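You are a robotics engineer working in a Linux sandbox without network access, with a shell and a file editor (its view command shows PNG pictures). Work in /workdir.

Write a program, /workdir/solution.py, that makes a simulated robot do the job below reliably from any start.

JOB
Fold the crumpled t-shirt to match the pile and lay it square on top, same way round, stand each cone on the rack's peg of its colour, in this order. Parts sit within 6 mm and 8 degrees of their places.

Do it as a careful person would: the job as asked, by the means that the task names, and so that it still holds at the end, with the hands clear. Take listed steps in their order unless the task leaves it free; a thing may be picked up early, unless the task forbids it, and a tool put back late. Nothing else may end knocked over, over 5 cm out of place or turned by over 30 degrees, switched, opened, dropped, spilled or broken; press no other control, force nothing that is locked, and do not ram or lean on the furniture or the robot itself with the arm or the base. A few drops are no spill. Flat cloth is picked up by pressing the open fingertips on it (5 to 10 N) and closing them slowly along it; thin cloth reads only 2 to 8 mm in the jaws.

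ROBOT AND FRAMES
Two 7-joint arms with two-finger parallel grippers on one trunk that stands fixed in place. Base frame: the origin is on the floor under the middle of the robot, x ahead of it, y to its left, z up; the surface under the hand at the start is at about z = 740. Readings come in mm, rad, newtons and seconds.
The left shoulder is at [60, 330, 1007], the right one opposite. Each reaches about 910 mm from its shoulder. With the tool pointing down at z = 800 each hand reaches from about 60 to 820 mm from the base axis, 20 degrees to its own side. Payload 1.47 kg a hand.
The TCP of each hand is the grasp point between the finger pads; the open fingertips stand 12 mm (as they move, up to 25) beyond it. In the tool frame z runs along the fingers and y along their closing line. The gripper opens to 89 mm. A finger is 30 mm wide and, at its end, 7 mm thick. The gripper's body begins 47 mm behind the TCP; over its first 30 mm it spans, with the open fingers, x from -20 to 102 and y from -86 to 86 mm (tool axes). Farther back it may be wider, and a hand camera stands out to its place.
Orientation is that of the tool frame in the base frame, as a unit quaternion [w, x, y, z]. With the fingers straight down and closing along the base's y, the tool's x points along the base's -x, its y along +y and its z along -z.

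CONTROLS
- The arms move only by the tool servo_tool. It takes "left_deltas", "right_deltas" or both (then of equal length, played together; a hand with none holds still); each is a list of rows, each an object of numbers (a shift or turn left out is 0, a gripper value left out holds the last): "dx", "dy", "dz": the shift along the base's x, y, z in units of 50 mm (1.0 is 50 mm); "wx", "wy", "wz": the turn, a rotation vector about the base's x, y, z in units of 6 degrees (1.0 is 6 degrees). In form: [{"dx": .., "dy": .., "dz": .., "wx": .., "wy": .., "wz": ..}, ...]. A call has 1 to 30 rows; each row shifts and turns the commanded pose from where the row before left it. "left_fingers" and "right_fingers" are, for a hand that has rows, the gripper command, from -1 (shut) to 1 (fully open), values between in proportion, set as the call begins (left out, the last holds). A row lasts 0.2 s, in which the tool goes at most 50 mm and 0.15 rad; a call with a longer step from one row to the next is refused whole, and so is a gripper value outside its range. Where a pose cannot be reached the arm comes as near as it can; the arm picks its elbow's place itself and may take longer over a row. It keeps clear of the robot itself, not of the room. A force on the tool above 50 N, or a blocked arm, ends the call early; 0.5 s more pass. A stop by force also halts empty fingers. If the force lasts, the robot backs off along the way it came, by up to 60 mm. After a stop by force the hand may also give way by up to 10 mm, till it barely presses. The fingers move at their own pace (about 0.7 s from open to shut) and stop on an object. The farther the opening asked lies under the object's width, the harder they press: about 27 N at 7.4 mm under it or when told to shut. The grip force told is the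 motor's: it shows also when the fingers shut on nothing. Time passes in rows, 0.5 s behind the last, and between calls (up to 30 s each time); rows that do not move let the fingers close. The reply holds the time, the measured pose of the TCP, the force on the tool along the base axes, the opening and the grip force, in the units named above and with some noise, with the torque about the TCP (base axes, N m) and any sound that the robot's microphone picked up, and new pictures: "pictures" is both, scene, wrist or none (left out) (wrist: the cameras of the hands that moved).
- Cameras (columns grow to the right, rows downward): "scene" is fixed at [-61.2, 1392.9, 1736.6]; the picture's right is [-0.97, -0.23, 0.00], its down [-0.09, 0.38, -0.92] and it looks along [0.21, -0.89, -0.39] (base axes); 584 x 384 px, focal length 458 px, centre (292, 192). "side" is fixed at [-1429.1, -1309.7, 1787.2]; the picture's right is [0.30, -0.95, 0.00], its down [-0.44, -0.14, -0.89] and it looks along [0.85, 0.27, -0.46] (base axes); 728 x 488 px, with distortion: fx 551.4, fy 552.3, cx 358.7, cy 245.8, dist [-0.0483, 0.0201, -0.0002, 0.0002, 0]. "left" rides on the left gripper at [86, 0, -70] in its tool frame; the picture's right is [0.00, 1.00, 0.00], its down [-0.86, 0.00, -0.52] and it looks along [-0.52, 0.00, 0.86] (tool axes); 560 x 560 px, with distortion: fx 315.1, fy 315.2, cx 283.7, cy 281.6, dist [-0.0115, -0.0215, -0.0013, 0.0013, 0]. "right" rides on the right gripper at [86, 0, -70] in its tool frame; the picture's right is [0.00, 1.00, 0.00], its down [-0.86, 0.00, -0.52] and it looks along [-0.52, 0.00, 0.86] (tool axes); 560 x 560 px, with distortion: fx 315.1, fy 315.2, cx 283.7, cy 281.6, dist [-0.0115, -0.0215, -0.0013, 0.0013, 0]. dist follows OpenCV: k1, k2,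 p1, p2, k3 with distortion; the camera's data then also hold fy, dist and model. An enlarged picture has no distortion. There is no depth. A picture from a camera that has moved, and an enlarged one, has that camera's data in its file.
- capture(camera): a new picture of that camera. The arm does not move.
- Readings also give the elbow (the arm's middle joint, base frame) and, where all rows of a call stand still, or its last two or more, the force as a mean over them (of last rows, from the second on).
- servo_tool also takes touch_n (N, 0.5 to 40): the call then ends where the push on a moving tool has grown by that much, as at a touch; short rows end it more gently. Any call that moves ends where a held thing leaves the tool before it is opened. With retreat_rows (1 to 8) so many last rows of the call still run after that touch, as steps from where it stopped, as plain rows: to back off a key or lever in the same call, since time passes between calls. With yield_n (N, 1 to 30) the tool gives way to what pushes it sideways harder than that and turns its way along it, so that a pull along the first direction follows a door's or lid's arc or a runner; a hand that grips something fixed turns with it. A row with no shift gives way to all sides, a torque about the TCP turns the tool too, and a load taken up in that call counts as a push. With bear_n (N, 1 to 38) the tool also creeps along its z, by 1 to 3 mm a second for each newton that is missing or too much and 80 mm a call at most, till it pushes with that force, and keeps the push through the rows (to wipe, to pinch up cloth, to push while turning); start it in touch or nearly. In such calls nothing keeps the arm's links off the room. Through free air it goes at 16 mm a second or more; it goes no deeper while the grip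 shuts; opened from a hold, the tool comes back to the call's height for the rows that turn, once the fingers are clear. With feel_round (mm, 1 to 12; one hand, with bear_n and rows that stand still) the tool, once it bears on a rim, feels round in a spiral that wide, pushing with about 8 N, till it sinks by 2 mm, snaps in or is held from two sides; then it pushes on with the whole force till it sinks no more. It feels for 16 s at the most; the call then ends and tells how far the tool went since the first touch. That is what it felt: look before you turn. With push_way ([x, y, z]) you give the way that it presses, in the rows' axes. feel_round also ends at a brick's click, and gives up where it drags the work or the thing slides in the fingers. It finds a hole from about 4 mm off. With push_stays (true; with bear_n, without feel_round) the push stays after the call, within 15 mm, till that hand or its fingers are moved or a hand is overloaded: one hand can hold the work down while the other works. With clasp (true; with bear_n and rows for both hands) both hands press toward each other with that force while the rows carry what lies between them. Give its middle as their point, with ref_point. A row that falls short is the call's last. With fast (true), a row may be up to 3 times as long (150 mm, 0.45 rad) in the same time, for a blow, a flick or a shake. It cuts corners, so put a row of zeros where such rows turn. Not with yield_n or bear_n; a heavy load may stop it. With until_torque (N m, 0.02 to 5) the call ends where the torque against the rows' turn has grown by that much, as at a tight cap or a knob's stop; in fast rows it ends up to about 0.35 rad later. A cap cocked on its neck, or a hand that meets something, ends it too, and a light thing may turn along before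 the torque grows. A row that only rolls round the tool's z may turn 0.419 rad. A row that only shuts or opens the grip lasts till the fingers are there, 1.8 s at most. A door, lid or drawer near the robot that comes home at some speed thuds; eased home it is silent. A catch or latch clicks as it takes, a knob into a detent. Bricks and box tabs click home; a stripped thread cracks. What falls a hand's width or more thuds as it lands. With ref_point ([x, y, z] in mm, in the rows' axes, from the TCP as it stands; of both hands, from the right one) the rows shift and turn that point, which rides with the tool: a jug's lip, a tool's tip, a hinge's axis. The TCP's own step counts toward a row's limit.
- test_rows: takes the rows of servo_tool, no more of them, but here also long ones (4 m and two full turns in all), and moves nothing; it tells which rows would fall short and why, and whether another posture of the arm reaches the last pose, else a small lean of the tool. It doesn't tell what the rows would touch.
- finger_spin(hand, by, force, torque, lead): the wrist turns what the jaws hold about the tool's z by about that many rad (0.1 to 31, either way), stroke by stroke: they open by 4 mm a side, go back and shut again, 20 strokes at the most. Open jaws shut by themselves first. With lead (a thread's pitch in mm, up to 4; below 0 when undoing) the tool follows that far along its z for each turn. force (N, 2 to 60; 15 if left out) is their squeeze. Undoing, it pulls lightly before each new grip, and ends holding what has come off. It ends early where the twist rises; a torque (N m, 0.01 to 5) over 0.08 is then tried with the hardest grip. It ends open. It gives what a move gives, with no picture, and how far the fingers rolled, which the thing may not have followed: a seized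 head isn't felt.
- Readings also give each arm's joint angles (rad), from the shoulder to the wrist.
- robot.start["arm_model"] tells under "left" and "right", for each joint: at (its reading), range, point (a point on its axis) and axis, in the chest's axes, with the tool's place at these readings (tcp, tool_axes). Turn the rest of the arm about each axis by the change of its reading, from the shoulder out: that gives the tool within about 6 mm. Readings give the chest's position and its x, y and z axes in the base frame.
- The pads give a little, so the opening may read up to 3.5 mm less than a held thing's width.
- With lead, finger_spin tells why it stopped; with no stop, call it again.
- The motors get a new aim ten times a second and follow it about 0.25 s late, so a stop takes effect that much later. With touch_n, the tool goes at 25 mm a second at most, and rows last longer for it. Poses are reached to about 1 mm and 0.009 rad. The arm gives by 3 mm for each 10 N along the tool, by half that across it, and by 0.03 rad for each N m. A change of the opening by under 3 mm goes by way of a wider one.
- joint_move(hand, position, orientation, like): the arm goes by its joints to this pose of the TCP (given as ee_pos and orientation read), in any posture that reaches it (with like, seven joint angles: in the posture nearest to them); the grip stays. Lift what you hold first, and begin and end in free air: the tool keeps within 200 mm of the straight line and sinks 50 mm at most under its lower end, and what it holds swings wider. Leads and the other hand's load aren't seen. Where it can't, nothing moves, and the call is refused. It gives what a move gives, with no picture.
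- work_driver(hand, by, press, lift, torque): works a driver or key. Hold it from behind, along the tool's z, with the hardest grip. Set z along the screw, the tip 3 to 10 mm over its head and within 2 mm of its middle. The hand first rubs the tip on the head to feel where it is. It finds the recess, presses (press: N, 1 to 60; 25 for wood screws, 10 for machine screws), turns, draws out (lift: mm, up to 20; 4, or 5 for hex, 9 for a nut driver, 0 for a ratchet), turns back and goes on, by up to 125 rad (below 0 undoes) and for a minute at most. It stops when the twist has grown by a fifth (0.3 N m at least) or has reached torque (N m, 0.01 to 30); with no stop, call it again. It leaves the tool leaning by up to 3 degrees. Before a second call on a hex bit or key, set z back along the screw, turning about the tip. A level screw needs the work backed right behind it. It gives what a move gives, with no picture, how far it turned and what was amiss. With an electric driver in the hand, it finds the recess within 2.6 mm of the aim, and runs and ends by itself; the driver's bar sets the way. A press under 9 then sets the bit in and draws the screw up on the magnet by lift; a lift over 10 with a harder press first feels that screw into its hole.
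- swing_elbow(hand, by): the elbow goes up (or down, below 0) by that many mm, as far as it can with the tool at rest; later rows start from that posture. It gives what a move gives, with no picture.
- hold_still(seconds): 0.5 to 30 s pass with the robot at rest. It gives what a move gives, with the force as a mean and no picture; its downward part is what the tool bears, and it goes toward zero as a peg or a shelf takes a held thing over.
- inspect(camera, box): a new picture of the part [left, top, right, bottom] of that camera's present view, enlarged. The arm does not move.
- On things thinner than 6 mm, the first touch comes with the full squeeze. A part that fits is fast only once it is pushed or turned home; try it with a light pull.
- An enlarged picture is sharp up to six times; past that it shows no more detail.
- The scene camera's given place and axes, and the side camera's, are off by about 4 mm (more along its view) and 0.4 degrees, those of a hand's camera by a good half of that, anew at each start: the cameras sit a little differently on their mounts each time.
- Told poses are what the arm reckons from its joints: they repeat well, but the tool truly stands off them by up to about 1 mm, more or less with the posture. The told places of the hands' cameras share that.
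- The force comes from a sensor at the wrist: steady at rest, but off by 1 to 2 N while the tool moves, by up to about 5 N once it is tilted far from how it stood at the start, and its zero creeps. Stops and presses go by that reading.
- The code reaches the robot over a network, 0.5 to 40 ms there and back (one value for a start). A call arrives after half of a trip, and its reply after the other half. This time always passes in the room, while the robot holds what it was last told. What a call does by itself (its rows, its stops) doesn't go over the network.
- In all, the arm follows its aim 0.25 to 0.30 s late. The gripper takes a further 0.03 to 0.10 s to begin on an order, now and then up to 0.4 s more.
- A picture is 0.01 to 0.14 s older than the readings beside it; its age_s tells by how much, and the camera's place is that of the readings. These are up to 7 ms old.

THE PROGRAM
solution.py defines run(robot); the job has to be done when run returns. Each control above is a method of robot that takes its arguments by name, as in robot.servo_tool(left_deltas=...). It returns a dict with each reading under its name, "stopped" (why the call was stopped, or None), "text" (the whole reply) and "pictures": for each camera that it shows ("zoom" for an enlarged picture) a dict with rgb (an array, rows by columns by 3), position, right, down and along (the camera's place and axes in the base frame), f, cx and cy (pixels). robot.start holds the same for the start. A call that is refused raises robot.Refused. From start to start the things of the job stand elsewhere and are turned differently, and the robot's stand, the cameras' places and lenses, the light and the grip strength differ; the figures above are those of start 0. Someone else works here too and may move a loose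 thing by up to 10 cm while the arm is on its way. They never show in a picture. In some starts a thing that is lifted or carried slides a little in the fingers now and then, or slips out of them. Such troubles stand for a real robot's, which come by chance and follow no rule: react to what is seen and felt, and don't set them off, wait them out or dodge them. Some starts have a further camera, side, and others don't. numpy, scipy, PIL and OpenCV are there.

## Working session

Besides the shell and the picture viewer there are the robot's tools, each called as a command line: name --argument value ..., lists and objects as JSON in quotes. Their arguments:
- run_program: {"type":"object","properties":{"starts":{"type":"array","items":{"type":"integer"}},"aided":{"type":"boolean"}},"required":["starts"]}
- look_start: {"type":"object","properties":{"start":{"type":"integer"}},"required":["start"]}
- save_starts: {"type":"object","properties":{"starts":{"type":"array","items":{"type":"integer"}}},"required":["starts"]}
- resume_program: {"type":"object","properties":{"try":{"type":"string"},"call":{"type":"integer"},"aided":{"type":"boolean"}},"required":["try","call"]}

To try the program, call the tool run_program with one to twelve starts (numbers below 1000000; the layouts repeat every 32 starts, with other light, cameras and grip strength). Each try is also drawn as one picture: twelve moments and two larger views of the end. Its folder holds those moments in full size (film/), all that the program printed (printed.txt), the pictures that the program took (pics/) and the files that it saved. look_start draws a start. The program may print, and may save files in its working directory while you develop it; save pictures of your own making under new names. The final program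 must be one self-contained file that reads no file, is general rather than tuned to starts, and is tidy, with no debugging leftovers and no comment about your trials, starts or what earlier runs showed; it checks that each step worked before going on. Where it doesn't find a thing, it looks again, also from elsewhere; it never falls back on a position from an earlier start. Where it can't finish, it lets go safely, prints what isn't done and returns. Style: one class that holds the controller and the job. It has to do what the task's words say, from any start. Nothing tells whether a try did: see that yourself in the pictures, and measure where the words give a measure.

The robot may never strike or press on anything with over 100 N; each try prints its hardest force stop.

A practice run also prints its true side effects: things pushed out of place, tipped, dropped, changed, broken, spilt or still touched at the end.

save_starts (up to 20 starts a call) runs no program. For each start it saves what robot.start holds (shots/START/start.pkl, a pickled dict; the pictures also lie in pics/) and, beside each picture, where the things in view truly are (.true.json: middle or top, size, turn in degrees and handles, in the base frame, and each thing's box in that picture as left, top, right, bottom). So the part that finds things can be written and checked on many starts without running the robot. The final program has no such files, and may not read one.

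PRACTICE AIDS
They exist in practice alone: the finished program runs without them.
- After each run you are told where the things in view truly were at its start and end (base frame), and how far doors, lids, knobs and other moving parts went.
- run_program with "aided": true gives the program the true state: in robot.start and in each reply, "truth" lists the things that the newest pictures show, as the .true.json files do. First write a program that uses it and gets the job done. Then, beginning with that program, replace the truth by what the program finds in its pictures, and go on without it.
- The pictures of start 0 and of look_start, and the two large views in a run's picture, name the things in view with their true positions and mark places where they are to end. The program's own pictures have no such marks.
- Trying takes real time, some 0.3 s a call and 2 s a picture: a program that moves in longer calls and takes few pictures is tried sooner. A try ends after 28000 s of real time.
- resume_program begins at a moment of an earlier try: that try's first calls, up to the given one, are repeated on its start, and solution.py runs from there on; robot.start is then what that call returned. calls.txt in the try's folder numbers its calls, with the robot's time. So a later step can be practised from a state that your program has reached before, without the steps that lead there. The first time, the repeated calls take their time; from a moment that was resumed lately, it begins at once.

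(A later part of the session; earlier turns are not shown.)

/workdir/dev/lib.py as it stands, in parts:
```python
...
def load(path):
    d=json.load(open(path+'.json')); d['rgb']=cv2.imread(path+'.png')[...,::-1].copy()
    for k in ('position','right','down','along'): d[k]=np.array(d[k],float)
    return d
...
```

```bash
cd /workdir; cat dev/g.sh; cat dev/grid.py; ls runs/023_start104 runs/023_start113; C=6 bash dev/g.sh 023 250 101,105,107,110,118,124,126,108,109 '*_stack' '*_pile' z_side
```

```text
python3 - "$@" <<'PY'
import sys,cv2,numpy as np,glob,os
run=sys.argv[1]; size=int(sys.argv[2]); starts=sys.argv[3].split(','); names=sys.argv[4:]
rows=[]
for s in starts:
    ims=[]
    for n in names:
        fs=sorted(glob.glob(f'/workdir/runs/{run}_start{s}/{n}.png'))
        o=np.zeros((size,size,3),np.uint8)
        if fs:
            im=cv2.imread(fs[-1]); k=size/max(im.shape[:2]); im=cv2.resize(im,None,fx=k,fy=k,interpolation=cv2.INTER_AREA if k<1 else cv2.INTER_CUBIC)
            o[:im.shape[0],:im.shape[1]]=im[:size,:size]; cv2.putText(o,s+' '+os.path.basename(fs[-1])[:-4],(3,14),0,0.5,(0,255,255),1)
        ims.append(o)
    rows.append(np.hstack(ims))
cv2.imwrite('/workdir/dev/v.jpg',np.vstack(rows),[1,90])
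PY
import sys,cv2,numpy as np,glob,os
# grid.py RUNPREFIX size name... : one row per start (T=1 env: one column per start)
runs=sorted(sum([glob.glob('/workdir/runs/'+p+'*') for p in sys.argv[1].split(',')],[]),key=lambda r:(r.split('/')[-1][:3],len(r),r)); size=int(sys.argv[2]); rows=[]
for run in runs:
    ims=[]
    for n in sys.argv[3:]:
        fs=sorted(glob.glob(f'{run}/pics/{n}.png')+glob.glob(f'{run}/{n}.png')+glob.glob(f'{run}/{n}.jpg'))
        for f in fs or [None]:
            o=np.zeros((size,size,3),np.uint8)
            if f:
                im=cv2.imread(f); s=size/max(im.shape[:2]); im=cv2.resize(im,None,fx=s,fy=s,interpolation=cv2.INTER_AREA if s<1 else cv2.INTER_CUBIC)
                o[:im.shape[0],:im.shape[1]]=im[:size,:size]; cv2.putText(o,run.split('start')[-1]+' '+os.path.basename(f)[:-4],(3,14),0,0.5,(0,255,255),1)
            ims.append(o)
    rows.append(ims)
n=max(map(len,rows)); rows=[r+[np.zeros((size,size,3),np.uint8)]*(n-len(r)) for r in rows]
if os.environ.get('C'):
    c=int(os.environ['C']); f=sum(rows,[]); f+=[np.zeros((size,size,3),np.uint8)]*(-len(f)%c); rows=[f[i:i+c] for i in range(0,len(f),c)]
elif os.environ.get('T'): rows=list(zip(*rows))
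out=np.vstack([np.hstack(r) for r in rows]); cv2.imwrite('/workdir/dev/v.jpg',out,[1,90]); print(out.shape)
runs/023_start104:
calls.txt
film
film.png
log.txt
pics
printed.txt
s01_unravel.png
s02_spread.png
s03_spread.png
s04_spread.png
s05_spread.png
s06_spread.png
s07_spread.png
s08_spread.png
s09_unravel.png
s10_spread.png
s11_spread.png
s12_spread.png
s13_spread.png
s14_spread.png
s15_fold_sleeves.png
s16_unravel.png
s17_spread.png
s18_spread.png
solution.py
z_side.png

runs/023_start113:
calls.txt
film
film.png
log.txt
pics
printed.txt
s01_unravel.png
s02_spread.png
s03_spread.png
s04_spread.png
s05_fold_sleeves.png
s06_fold_sleeves.png
s07_fold_sleeves.png
s08_spread.png
s09_spread.png
s10_spread.png
s11_spread.png
s12_unravel.png
s13_spread.png
s14_fold_sleeves.png
s15_spread.png
s16_spread.png
s17_spread.png
solution.py
z_side.png
```

View /workdir/dev/v.jpg

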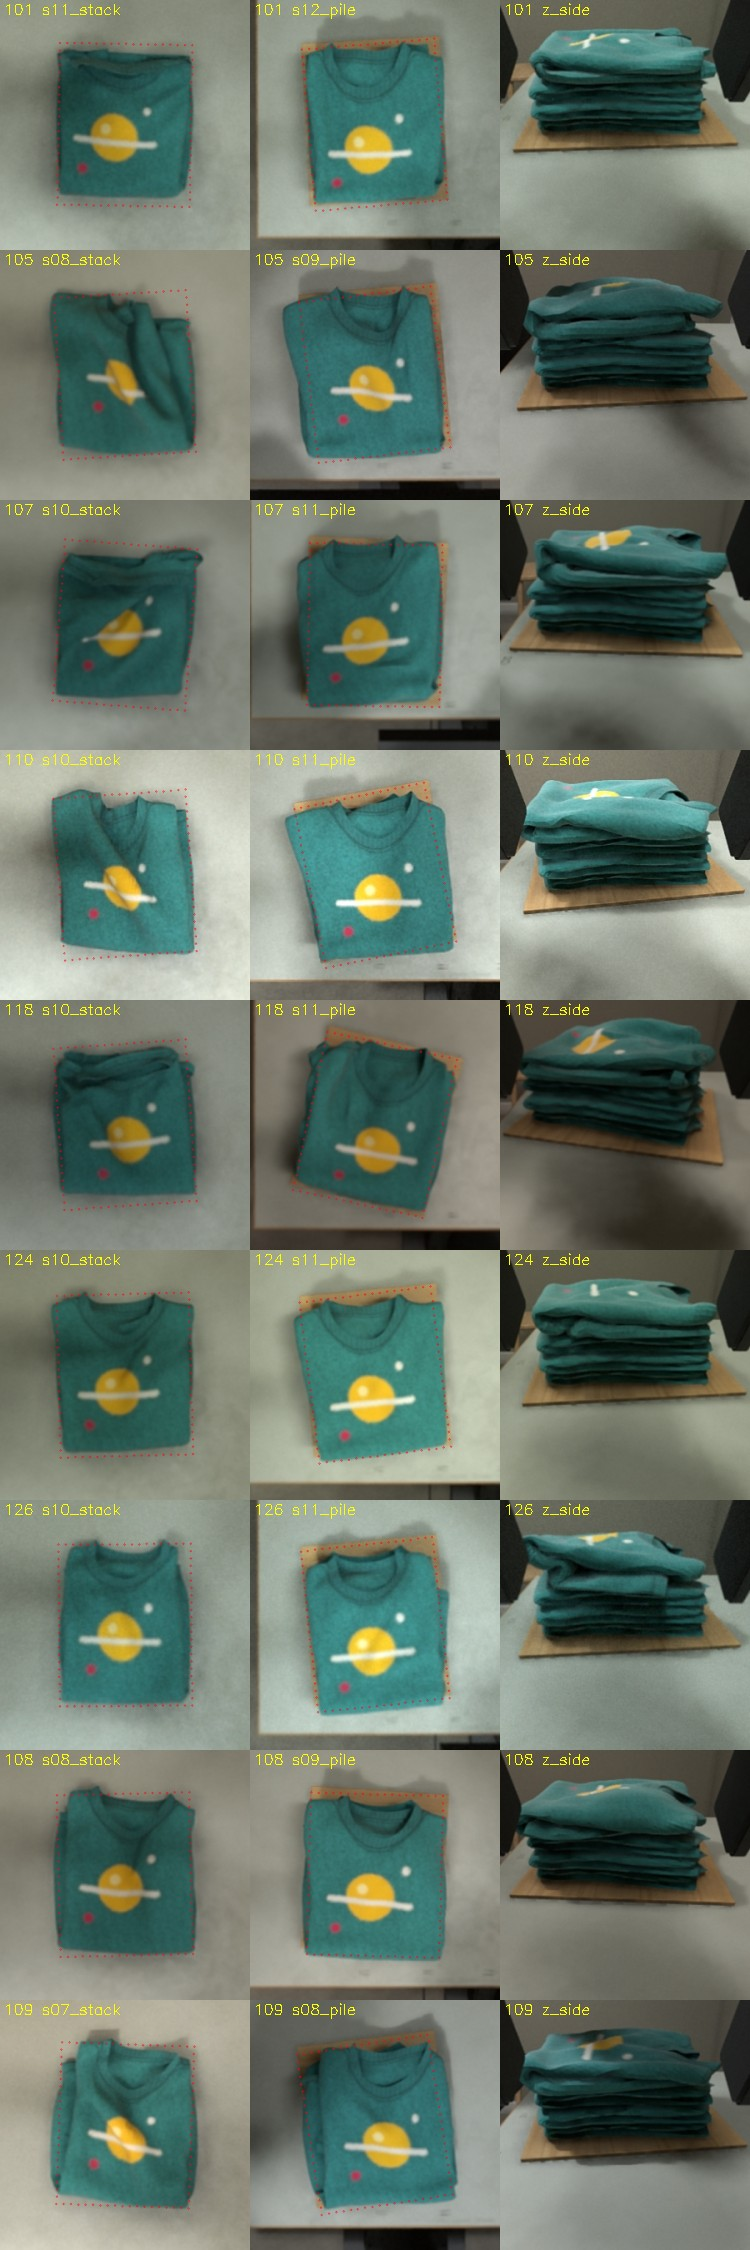

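```bash
cd /workdir; cat exp/dbg.py exp/common.py | head -80; cat runs/023_start108/printed.txt | tail -20
```

```text
import time as _time
_T0 = _time.time()
_LOG = open('log.txt', 'w')
def log(*a):
    print(*a, file=_LOG, flush=True)
_call = Job.call
def _dbg_call(self, control, **a):
    t = _time.time()
    r = _call(self, control, **a)
    self.ncall = getattr(self, 'ncall', 0) + 1
    if control != 'test_rows':
        n = max([len(v) for k, v in a.items() if k.endswith('deltas')] + [0])
        s = '#%d %s%d t%.0f' % (self.ncall, control[:2], n, self.state['time'])
        for h in HANDS:
            if h + '_deltas' in a or a.get('hand') == h:
                p = self.pose(h)
                s += ' | %s %.0f,%.0f,%.0f y%.0f l%.0f,%.0f w%.1f F%.0f,%.0f,%.0f J%.1f,%.1f,%.1f' % (h[0].upper(), *p[:3], *np.degrees(p[3:]), self.opening(h), *self.state[h + '_ft_force'], *self.state[h + '_joint angles'][:3])
        extra = [l for l in r['text'].split('\n') if not l.startswith(('time', 'left_', 'right_', 'chest', 'left joints', 'right joints')) and 'it has an f' not in l]
        log(s, 'STOP ' + str(r['stopped'])[:90] if r['stopped'] else '', [e.replace(' hand out of reach, approached as far as the arm can', ' SHORT')[:100] for e in extra if not e.startswith(('stop', 'taken'))] or '')
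    return r
Job.call = _dbg_call
def truth(j, name='teal t-shirt'):
    for t in j.state.get('truth', []):
        if t['name'] == name:
            return t
import pickle
def save(j, name, pic=None, centre=None, marks=(), half=300, z=743):
    pic = pic or j.lastpic
    centre = np.round(centre if centre is not None else [j.edge + 270, j.lane])
    top = j.top_view(pic, centre, half, z).copy()
    for p in marks:
        cv2.circle(top, tuple((p - centre + half)[::-1].astype(int).tolist()), 1, (255, 0, 0))
    cv2.imwrite(name + '.png', top[::-1, ::-1, ::-1])
    t = truth(j)
    log('==', name, t and {k: t[k] for k in ('centre', 'lies_open', 'top_z')})
_look = Job.look_at
def _look_dbg(self, *a, **k):
    self.lastpic = _look(self, *a, **k)
    return self.lastpic
Job.look_at = _look_dbg
def survey(j):
    T = list(j.state['truth'])
    j.edge = 200.0
    r = j.travel({'left': np.array([520, 350, 1190, math.pi, 0.27, 0]), 'right': np.array([520, -450, 1190, -math.pi, 0.27, 0])}, pictures='wrist')
    T += j.state['truth']
    first = r['pictures']['left']
    top = j.top_view(first, np.array([480., 350]), 420, PILE_TOP)
    spots = sorted([np.argwhere(b).mean(0) + [60, -70] for b in j.blobs(j.teal(top), 8000)], key=lambda p: p[0])
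    pic = j.look_at(spots[0], hand='left')
    j.pile = j.pile_in(pic, spots[0])
    j.edge = j.front_edge(pic, j.pile[0][1] - 200)
    j.lane = j.pile_box(0)[:, 1].min() - 250
    rack = [t for t in T if 'rack' in t['name']][0]
    a = math.radians(rack['yaw']); ry = rack['centre'][1] + max(abs(math.sin(a)) * 62 + abs(math.cos(a)) * 102, abs(math.sin(a)) * 102 + abs(math.cos(a)) * 62)
    j.wide_lane = float(np.clip(ry + 270, j.lane + 30, j.lane + 85))
    j.far_lane = max(j.lane, ry + 200)
    log('pile', j.pile, 'edge', j.edge, 'lane', j.lane, j.wide_lane, j.far_lane)
    return first
```

```bash
cd /workdir; ls runs/023_start108/pics | tail -8; ls runs/023_start108/ runs/023_start108/film; python3 - <<'E'
import json,glob
for f in sorted(glob.glob('/workdir/shots/0/pics/*scene*.true.json')+glob.glob('/workdir/shots/0/*scene*.true.json'))[:1]:
    d=json.load(open(f))
    for t in (d if isinstance(d,list) else d.get('things',d)):
        if 'shirt' in str(t) or 'pile' in str(t): print(t)
E
grep -n "==" runs/023_start108/log.txt | cut -c1-160; tail -3 runs/023_start108/calls.txt | cut -c1-200
```

```text
282_right.json
282_right.png
284_right.json
284_right.png
292_right.json
292_right.png
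303_right.json
303_right.png
runs/023_start108/:
calls.txt
film
film.png
log.txt
pics
printed.txt
s01_unravel.png
s02_spread.png
s03_spread.png
s04_fold_sleeves.png
s05_fold_up.png
s06_fold_up.png
s07_fold_up.png
s08_stack.png
s09_pile.png
solution.py
z_side.png

runs/023_start108/film:
00_0s.png
01_27s.png
02_45s.png
03_71s.png
04_97s.png
05_129s.png
06_156s.png
07_199s.png
08_251s.png
09_313s.png
10_369s.png
11_448s.png
{'name': 'teal t-shirt', 'centre': [755.0, 465.0, 772.0], 'corners': [[665.0, 533.0, 744.0], [781.0, 340.0, 748.0], [845.0, 404.0, 742.0], [703.0, 575.0, 743.0]], 'top_z': 851.0, 'own_corners': [[677.0, 475.0, 741.0], [749.0, 470.0, 741.0], [786.0, 359.0, 741.0], [715.0, 550.0, 741.0]], 'lies_open': 0.21, 'neck': [834.0, 428.0, 745.0], 'box': [76, 316, 135, 376]}
{'name': 'folded teal t-shirt', 'centre': [410.0, 373.0, 798.0], 'size': [189.0, 229.0, 21.0], 'yaw': -91.0, 'tilt': 0, 'foot_top_z': [787.0, 808.0], 'box': [181, 307, 263, 356]}
{'name': 'folded teal t-shirt', 'centre': [414.0, 366.0, 777.0], 'size': [189.0, 229.0, 21.0], 'yaw': -90.0, 'tilt': 0, 'foot_top_z': [764.0, 789.0], 'box': [184, 322, 264, 360]}
{'name': 'folded teal t-shirt', 'centre': [415.0, 374.0, 756.0], 'size': [189.0, 229.0, 21.0], 'yaw': -93.0, 'tilt': 0, 'foot_top_z': [746.0, 767.0], 'box': [181, 333, 262, 367]}
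{'name': 't-shirt board', 'centre': [414.0, 372.0, 743.0], 'size': [220.0, 260.0, 6.0], 'yaw': -92.0, 'tilt': 0, 'foot_top_z': [740.0, 746.0], 'box': [167, 321, 273, 378]}
38:== s01_unravel {'centre': [725.0, 581.0, 772.0], 'lies_open': 0.21, 'top_z': 851.0}
52:== s02_spread {'centre': [520.0, 129.0, 755.0], 'lies_open': 0.42, 'top_z': 803.0}
69:== s03_spread {'centre': [597.0, 130.0, 748.0], 'lies_open': 0.66, 'top_z': 781.0}
87:== s04_fold_sleeves {'centre': [486.0, 136.0, 745.0], 'lies_open': 0.91, 'top_z': 776.0}
110:== s05_fold_up {'centre': [482.0, 134.0, 749.0], 'lies_open': 0.54, 'top_z': 778.0}
133:== s06_fold_up {'centre': [485.0, 135.0, 749.0], 'lies_open': 0.5, 'top_z': 778.0}
146:== s07_fold_up {'centre': [486.0, 133.0, 749.0], 'lies_open': 0.49, 'top_z': 778.0}
166:== s08_stack {'centre': [604.0, 128.0, 755.0], 'lies_open': 0.28, 'top_z': 777.0}
180:== s09_pile {'centre': [414.0, 484.0, 824.0], 'lies_open': 0.27, 'top_z': 849.0}
185:== z_side 849.0
262 445.9 s servo_tool
263 445.9 s capture
264 448.0 s servo_tool
```

```bash
cd /workdir; bash dev/g.sh 023 330 101,105,107,110,118 '*_fold_sleeves' '*_fold_up' '*_pat' '*_stack' '*_pile'; cp dev/v.jpg dev/v1.jpg;  bash dev/g.sh 023 330 124,126,108,109 '*_fold_sleeves' '*_fold_up' '*_pat' '*_stack' '*_pile'; for s in 101 105 107 110 118 124 126 108 109; do echo $s $(grep strip runs/023_start$s/log.txt | tail -1); done
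```

```text
101 strip [[-86.0, -83.0, -77.0, -76.0, -78.0, -85.0, -86.0, -84.0], [81.0, 81.0, 80.0, 80.0, 82.0, 83.0, 83.0, 77.0]] [[429.0, 75.0], [418.0, 77.0]]
105 strip [[-77.0, -75.0, -78.0, -83.0, -85.0, -88.0, -86.0, -77.0], [72.0, 78.0, 78.0, 83.0, 87.0, 90.0, 83.0, 73.0]] [[428.0, 73.0], [433.0, 77.0]]
107 strip [[-90.0, -88.0, -84.0, -82.0, -80.0, -83.0, -83.0, -82.0], [90.0, 88.0, 83.0, 82.0, 83.0, 83.0, 80.0, 72.0]] [[431.0, 65.0], [426.0, 84.0]]
110 strip [[-84.0, -83.0, -82.0, -84.0, -87.0, -84.0, -79.0, -74.0], [82.0, 84.0, 83.0, 85.0, 85.0, 84.0, 80.0, 74.0]] [[429.0, 70.0], [429.0, 68.0]]
118 strip [[-73.0, -80.0, -84.0, -87.0, -90.0, -91.0, -87.0, -83.0], [81.0, 81.0, 82.0, 84.0, 87.0, 89.0, 93.0, 90.0]] [[436.0, 77.0], [416.0, 79.0]]
124 strip [[-88.0, -88.0, -84.0, -83.0, -80.0, -83.0, -82.0, -80.0], [88.0, 87.0, 83.0, 84.0, 83.0, 82.0, 82.0, 74.0]] [[434.0, 73.0], [424.0, 79.0]]
126 strip [[-72.0, -75.0, -78.0, -81.0, -86.0, -88.0, -86.0, -79.0], [72.0, 74.0, 78.0, 82.0, 85.0, 88.0, 86.0, 80.0]] [[426.0, 80.0], [429.0, 70.0]]
108 strip [[-82.0, -86.0, -87.0, -89.0, -89.0, -90.0, -83.0, -67.0], [86.0, 87.0, 85.0, 86.0, 87.0, 89.0, 86.0, 79.0]] [[430.0, 73.0], [426.0, 54.0]]
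109 strip [[-75.0, -82.0, -83.0, -87.0, -88.0, -91.0, -86.0, -81.0], [79.0, 82.0, 83.0, 84.0, 89.0, 90.0, 87.0, 71.0]] [[430.0, 70.0], [431.0, 75.0]]
```

View /workdir/dev/v1.jpg

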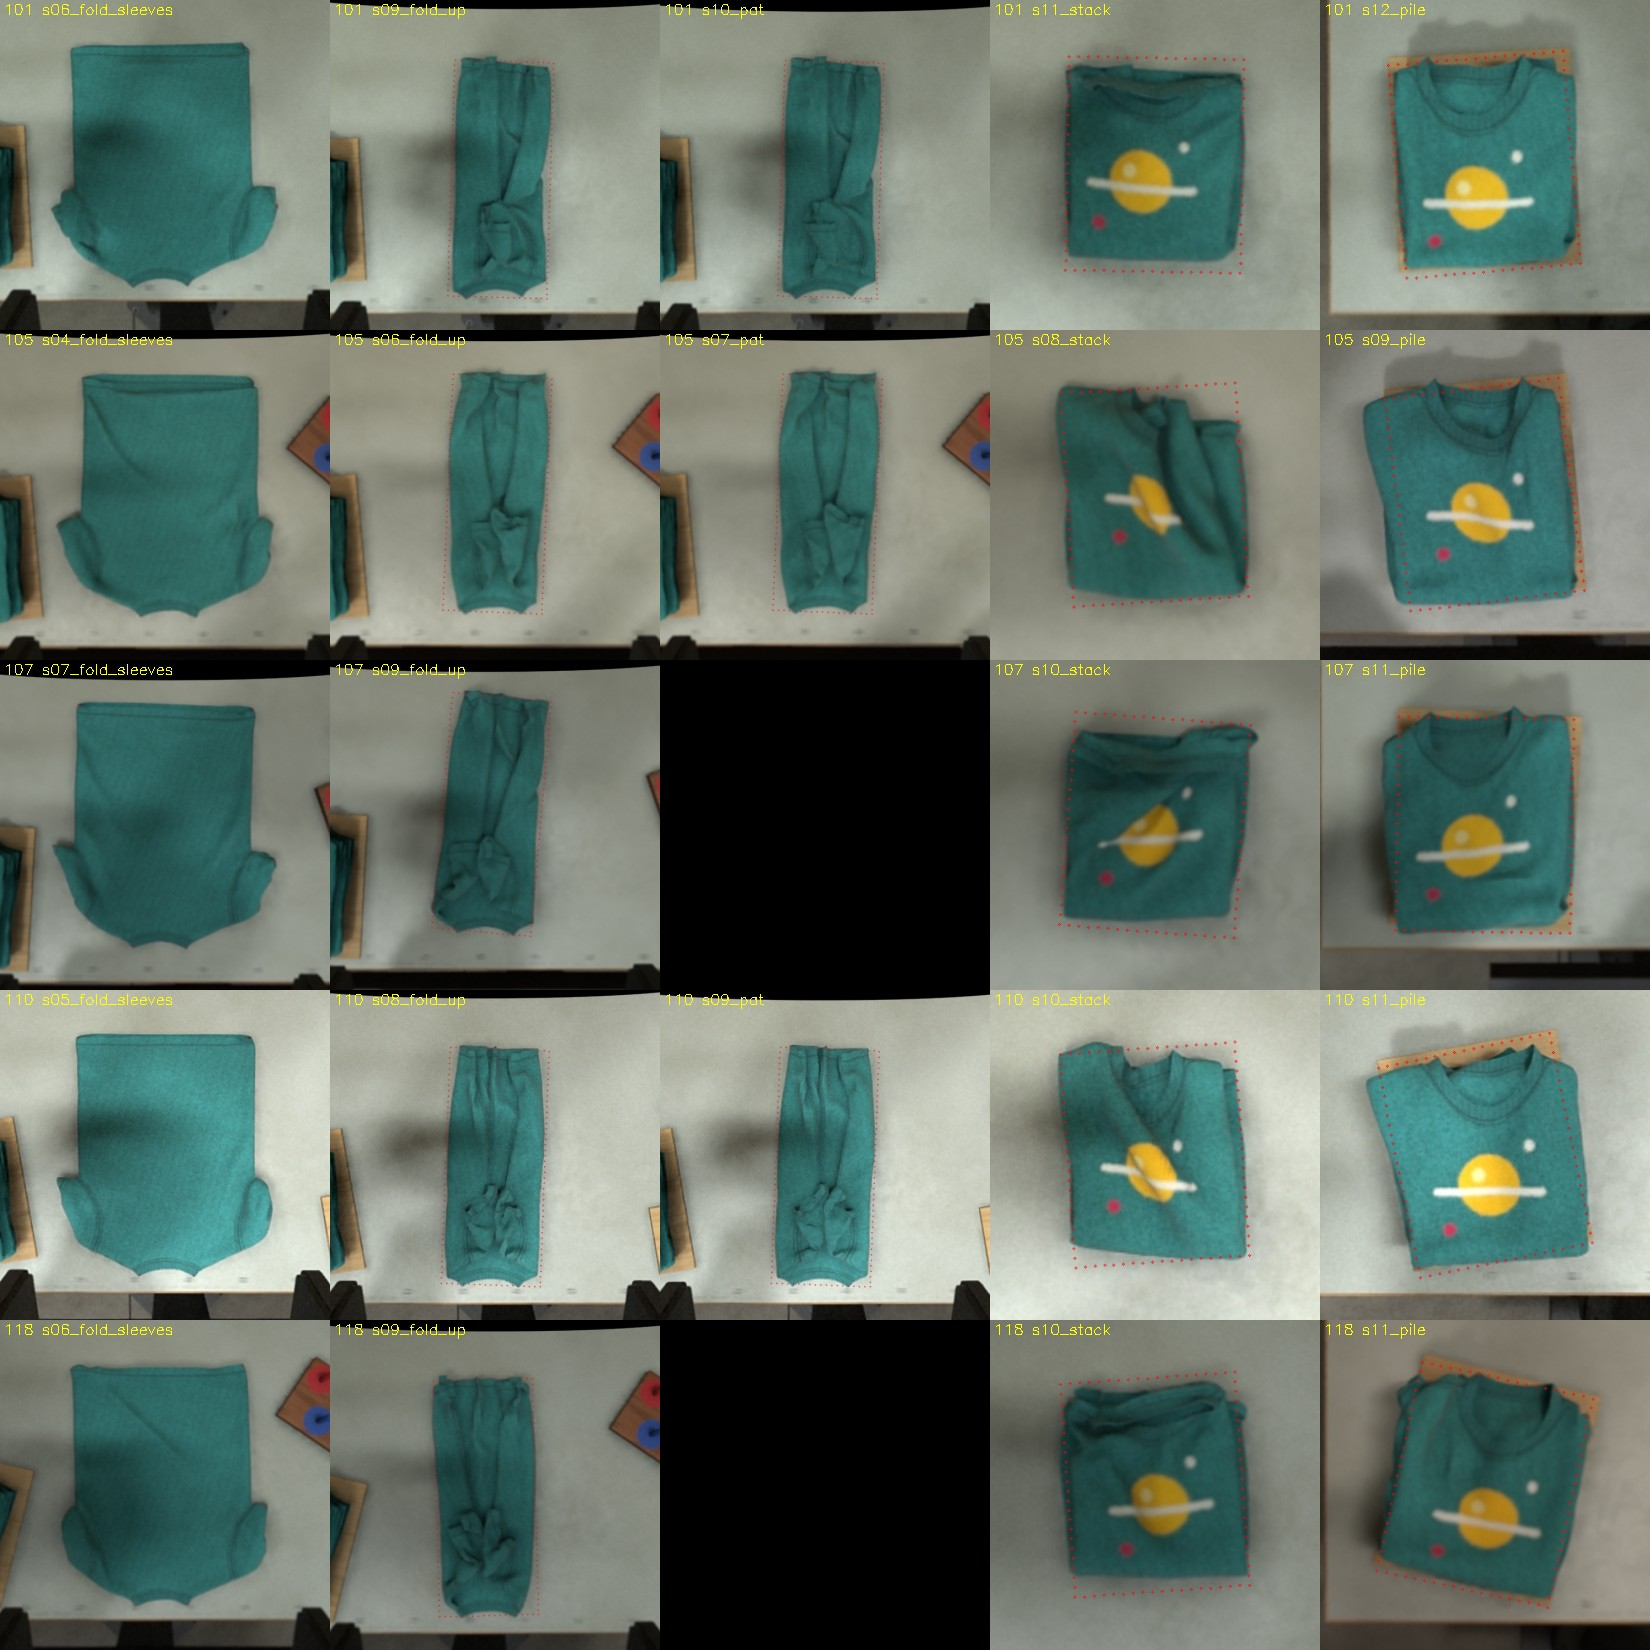

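View /workdir/dev/v.jpg

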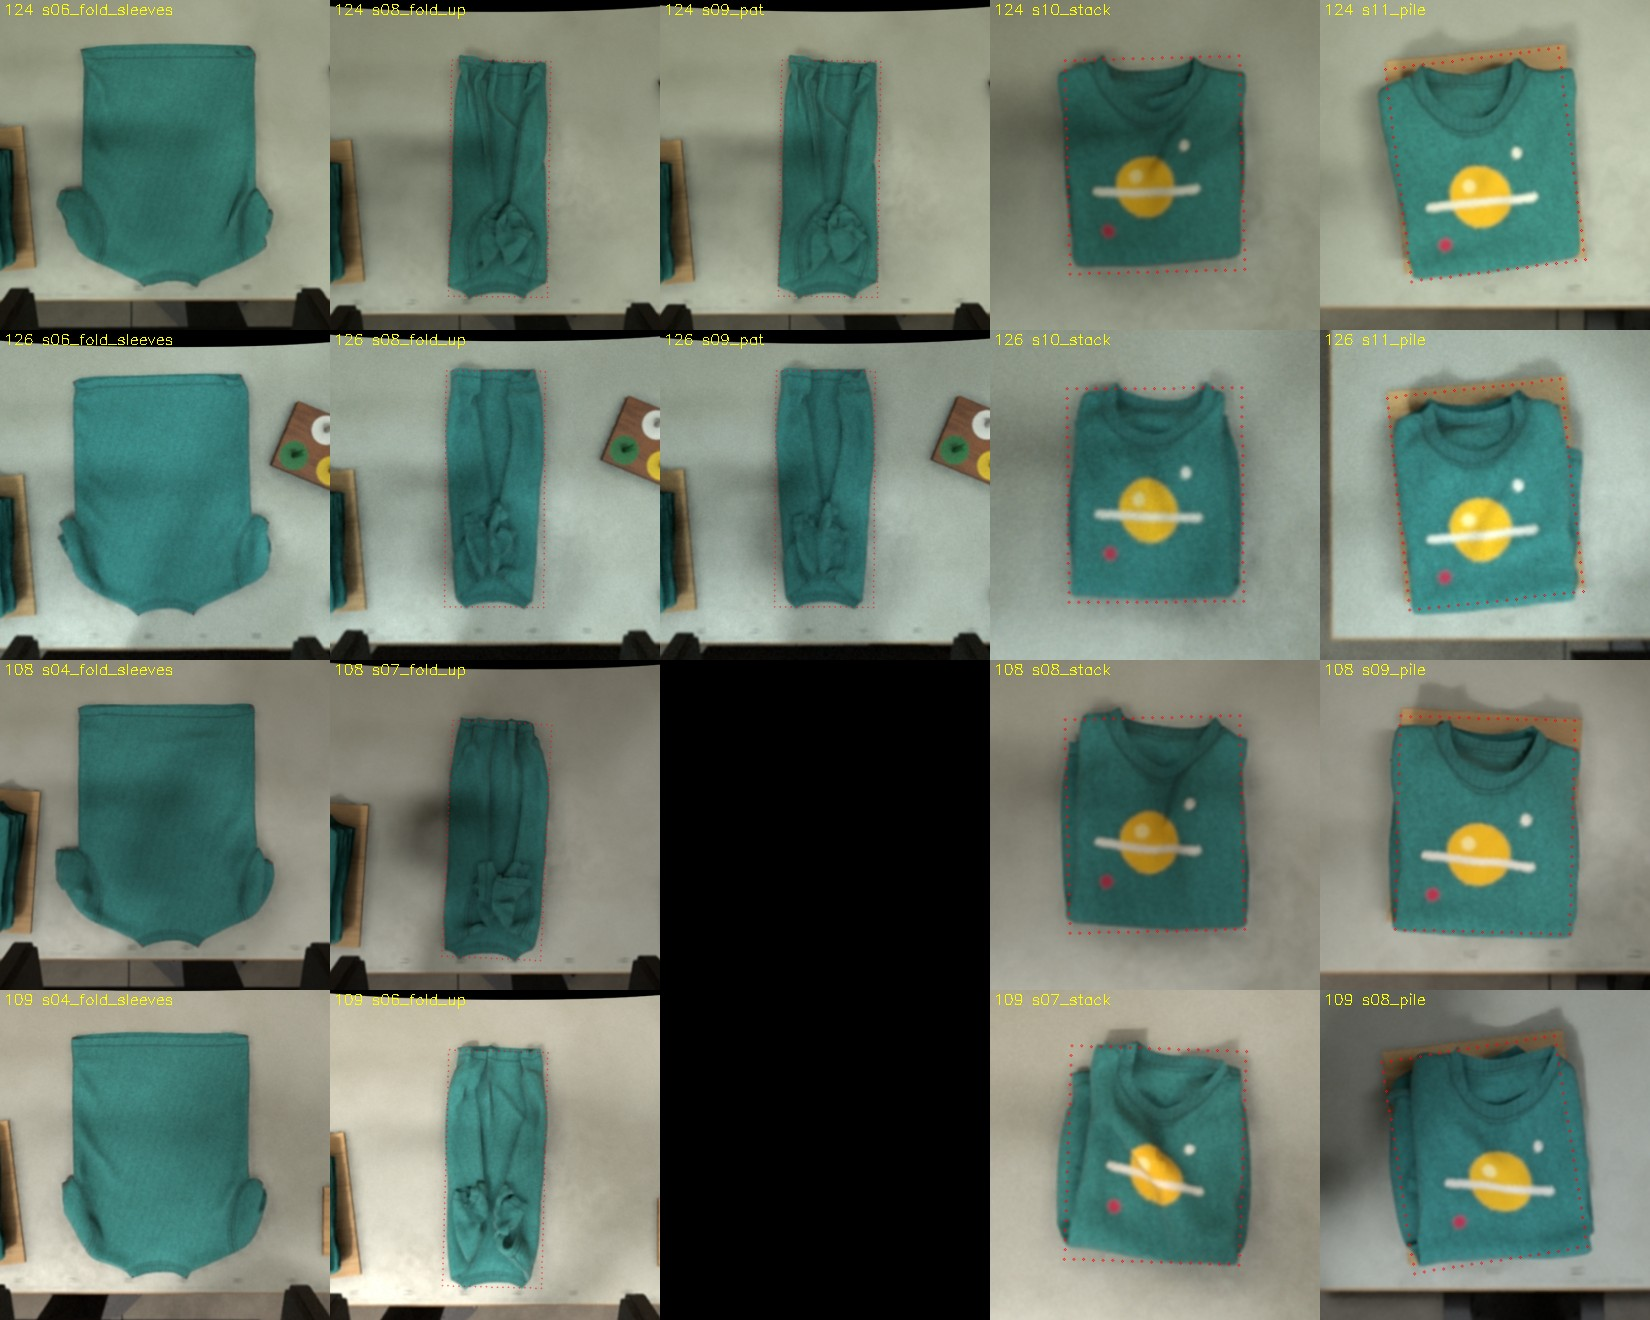

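```bash
cd /workdir; for s in 105 110 109 101 107 118 124 108 126; do echo "### $s $(grep '^pile' runs/023_start$s/log.txt | sed 's/.*)) //')"; n=$(grep -n "step stack" runs/023_start$s/log.txt | tail -1 | cut -d: -f1); sed -n "$((n-5)),$((n-2))p" runs/023_start$s/log.txt | sed 's/ J[-0-9.,]*//g' | cut -c1-170; done
```

```text
### 105 203.60000000000002 -189.81065565019674 -129.01287923328186 -189.81065565019674
#178 se1 t316 | L 286,-136,771 y268 l0,-16 w2.6 F2,-1,7 | R 285,-246,769 y-273 l0,3 w3.6 F-0,0,8  
#179 se3 t317 | L 283,-134,781 y268 l-0,-15 w2.3 F0,-0,0 | R 284,-247,780 y-273 l-0,3 w3.3 F-0,0,0  
#180 se16 t320 | L 673,-138,788 y267 l6,-19 w2.3 F-0,-1,0 | R 667,-271,788 y-273 l1,14 w3.6 F-1,1,1  
#181 se1 t322 | L 673,-138,788 y267 l6,-19 w29.0 F1,-0,0 | R 667,-271,788 y-273 l1,14 w29.0 F-0,0,1  
### 110 255.0 41.263920440469406 71.2639204404694 41.263920440469406
#166 se1 t316 | L 316,108,772 y268 l-0,-14 w2.8 F-1,0,4 | R 316,-13,770 y-272 l1,14 w2.5 F2,-1,6  
#167 se3 t318 | L 316,109,785 y268 l-0,-14 w2.5 F-2,-0,1 | R 315,-13,781 y-272 l1,14 w2.5 F1,0,0  
#168 se16 t322 | L 700,105,787 y268 l-1,-14 w2.8 F-2,-0,1 | R 690,-38,787 y-272 l0,14 w2.5 F1,0,0  
#169 se1 t323 | L 700,105,787 y268 l-1,-14 w29.7 F-1,-0,1 | R 691,-39,787 y-272 l1,15 w30.5 F1,0,0  
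### 109 251.60000000000002 -250.28895940241375 -220.28895940241375 -250.28895940241375
#189 se1 t336 | L 311,-190,771 y268 l0,-15 w3.6 F2,0,7 | R 308,-300,771 y-272 l1,14 w4.0 F2,1,7  
#190 se3 t338 | L 310,-188,780 y268 l-0,-14 w3.6 F1,0,-0 | R 305,-300,781 y-272 l0,14 w3.6 F1,-1,-0  
#191 se16 t341 | L 685,-182,790 y268 l14,-27 w3.6 F2,-2,1 | R 690,-321,789 y-272 l0,14 w3.6 F1,2,1  
#192 se1 t342 | L 685,-181,788 y268 l14,-26 w29.6 F2,1,0 | R 690,-322,788 y-272 l0,14 w29.6 F0,-1,0  
### 101 301.3 73.32170784542097 103.32170784542097 73.32170784542097
#166 se1 t323 | L 354,127,771 y268 l-0,-14 w3.1 F2,-0,5 | R 368,8,771 y-272 l1,15 w4.0 F-0,2,5  
#167 se3 t324 | L 351,128,782 y268 l-1,-14 w2.5 F0,-0,-0 | R 367,8,781 y-272 l1,15 w4.0 F-1,2,0  
#168 se16 t328 | L 747,128,787 y268 l-0,-14 w2.5 F-0,-1,-1 | R 723,-15,788 y-272 l0,15 w4.0 F-0,3,1  
#169 se1 t329 | L 747,128,788 y268 l-0,-14 w30.4 F0,-0,-0 | R 724,-15,788 y-272 l0,15 w30.1 F-1,2,0  
### 107 196.5 128.0096242848901 158.0096242848901 128.0096242848901
#156 se1 t294 | L 314,219,772 y265 l-1,-14 w3.2 F-0,-1,6 | R 302,82,772 y-275 l2,15 w4.0 F-1,-1,7  
#157 se3 t295 | L 313,220,784 y265 l-1,-14 w2.9 F-0,-0,-0 | R 301,80,782 y-275 l2,15 w4.0 F-0,-0,0  
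#158 se13 t298 | L 676,197,789 y265 l-1,-15 w2.9 F-0,-2,1 | R 662,36,790 y-275 l1,15 w4.0 F-0,2,2  
#159 se1 t299 | L 676,198,787 y265 l-1,-14 w30.0 F0,0,-0 | R 661,36,787 y-275 l1,14 w30.0 F-1,-1,0  
### 118 249.0 -45.91771181282172 15.508345563558692 -45.91771181282172
#148 se1 t288 | L 313,25,771 y271 l1,-15 w4.0 F-0,-0,6 | R 305,-88,771 y-268 l-1,14 w3.2 F1,1,3  
#149 se3 t289 | L 312,26,783 y271 l0,-15 w3.6 F-1,-0,0 | R 306,-89,783 y-268 l-1,14 w3.2 F0,0,1  
#150 se16 t293 | L 682,46,789 y271 l1,-14 w3.6 F-1,-2,2 | R 696,-88,791 y-268 l-0,15 w3.2 F1,1,1  
#151 se1 t294 | L 682,46,787 y272 l1,-14 w29.5 F-1,-1,0 | R 695,-89,788 y-268 l-0,14 w30.2 F1,-0,0  
### 124 249.8 148.28050122353545 178.28050122353545 148.28050122353545
#155 se1 t284 | L 317,209,771 y269 l0,-14 w2.5 F2,-0,6 | R 321,76,771 y-271 l1,15 w3.6 F0,-1,7  
#156 se3 t285 | L 315,209,782 y269 l-0,-14 w2.5 F0,-0,0 | R 319,75,781 y-271 l1,15 w3.1 F0,-0,-0  
#157 se14 t289 | L 682,217,788 y269 l-0,-14 w2.5 F0,-1,0 | R 674,59,788 y-271 l0,14 w3.1 F-0,0,1  
#158 se1 t290 | L 682,217,788 y269 l-0,-14 w30.5 F0,-0,-0 | R 674,58,787 y-271 l0,14 w30.5 F0,0,0  
### 108 250.60000000000002 134.19288433506642 164.19288433506642 134.19288433506642
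#137 se1 t257 | L 305,200,771 y267 l0,-14 w3.5 F2,-0,7  
#138 se3 t258 | L 301,200,782 y267 l-0,-14 w2.9 F0,-0,0  
#139 se16 t262 | L 696,194,787 y267 l-1,-14 w2.9 F-0,-1,0 | R 676,50,787 y-273 l1,14 w3.5 F0,0,0  
#140 se1 t263 | L 696,194,788 y267 l-1,-14 w29.6 F0,-0,0 | R 676,50,788 y-273 l1,14 w29.6 F0,-0,0  
### 126 202.7 218.90793130471525 296.6984168295332 226.6984168295332
#144 se1 t307 | L 290,272,771 y264 l-1,-14 w4.5 F1,0,6  
#145 se3 t308 | L 288,272,783 y264 l-2,-14 w3.6 F0,-0,-0  
#146 se16 t312 | L 686,280,790 y264 l0,-14 w3.6 F0,-1,1 | R 683,152,791 y-271 l10,22 w2.4 F0,1,2  
#147 se1 t313 | L 685,282,788 y264 l-0,-14 w29.7 F0,0,0 | R 681,152,788 y-271 l10,22 w29.7 F0,0,0  
```

```bash
cd /workdir; C=6 python3 dev/grid.py 023_start104 290 's*'; sed -n '/step spread t98/,/step spread t124/p' runs/023_start104/log.txt | sed 's/ J[-0-9.,]*//g' | cut -c1-220; grep "^pile" runs/023_start104/log.txt
```

```text
(870, 1740, 3)
-- step spread t98 {'spread': 3}
#53 se7 t100 | L 520,4,1190 y180 l16,-0 w88.8 F-0,1,-0 | R 300,-619,1101 y-214 l0,0 w15.6 F0,0,-0  
#54 ca0 t100  
== s04_spread {'centre': [633.0, 5.0, 747.0], 'lies_open': 0.7, 'top_z': 777.0}
#55 se6 t102 | L 437,123,996 y275 l0,-0 w88.8 F-1,1,0 | R 463,-145,995 y-265 l-1,-0 w15.6 F0,-0,0  
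#56 se6 t104 | L 437,125,768 y275 l-0,0 w26.8 F-0,-0,2 | R 465,-147,768 y-264 l0,0 w26.8 F0,0,0  
#57 se2 t105 | L 438,125,767 y276 l0,0 w26.8 F-1,1,6 | R 466,-147,767 y-264 l1,0 w27.2 F0,-1,6  
#58 se1 t107 | L 438,124,768 y276 l0,0 w2.8 F1,0,5 | R 467,-146,767 y-264 l1,0 w3.2 F1,0,6  
#59 se3 t108 | L 437,125,779 y276 l-0,0 w2.8 F-0,0,-0 | R 465,-147,778 y-264 l0,0 w3.2 F-0,-0,-0  
#60 se30 t109 | L 342,130,801 y273 l1,-3 w2.8 F-0,0,-0 | R 358,-138,801 y-267 l1,3 w3.2 F0,-0,-0 STOP stopped in row 4 (right hand): the force on the tool passed its limit at 50 N (the reading 
#61 se2 t110 | L 342,130,801 y273 l1,-3 w40.0 F-0,1,-0  
#62 se3 t112 | L 342,131,913 y273 l1,-3 w40.0 F-1,0,-0  
#63 se11 t114 | L 301,620,1101 y214 l-0,-0 w40.0 F0,0,-0  
#64 se25 t120 | R 414,-107,770 y-180 l0,-0 w3.2 F1,1,4  
#65 se1 t122 | R 414,-107,772 y-180 l0,0 w16.0 F0,-0,1  
#66 se7 t124 | R 391,-120,939 y-180 l0,-0 w16.0 F1,0,0  
== TROUBLE the cloth got away
-- step spread t124 {'spread': 4}
pile (array([456.39089966, 350.74700928]), array([ 0.99947957, -0.03225807])) 303.5 2.602640964594002 32.602640964594 2.602640964594002
```

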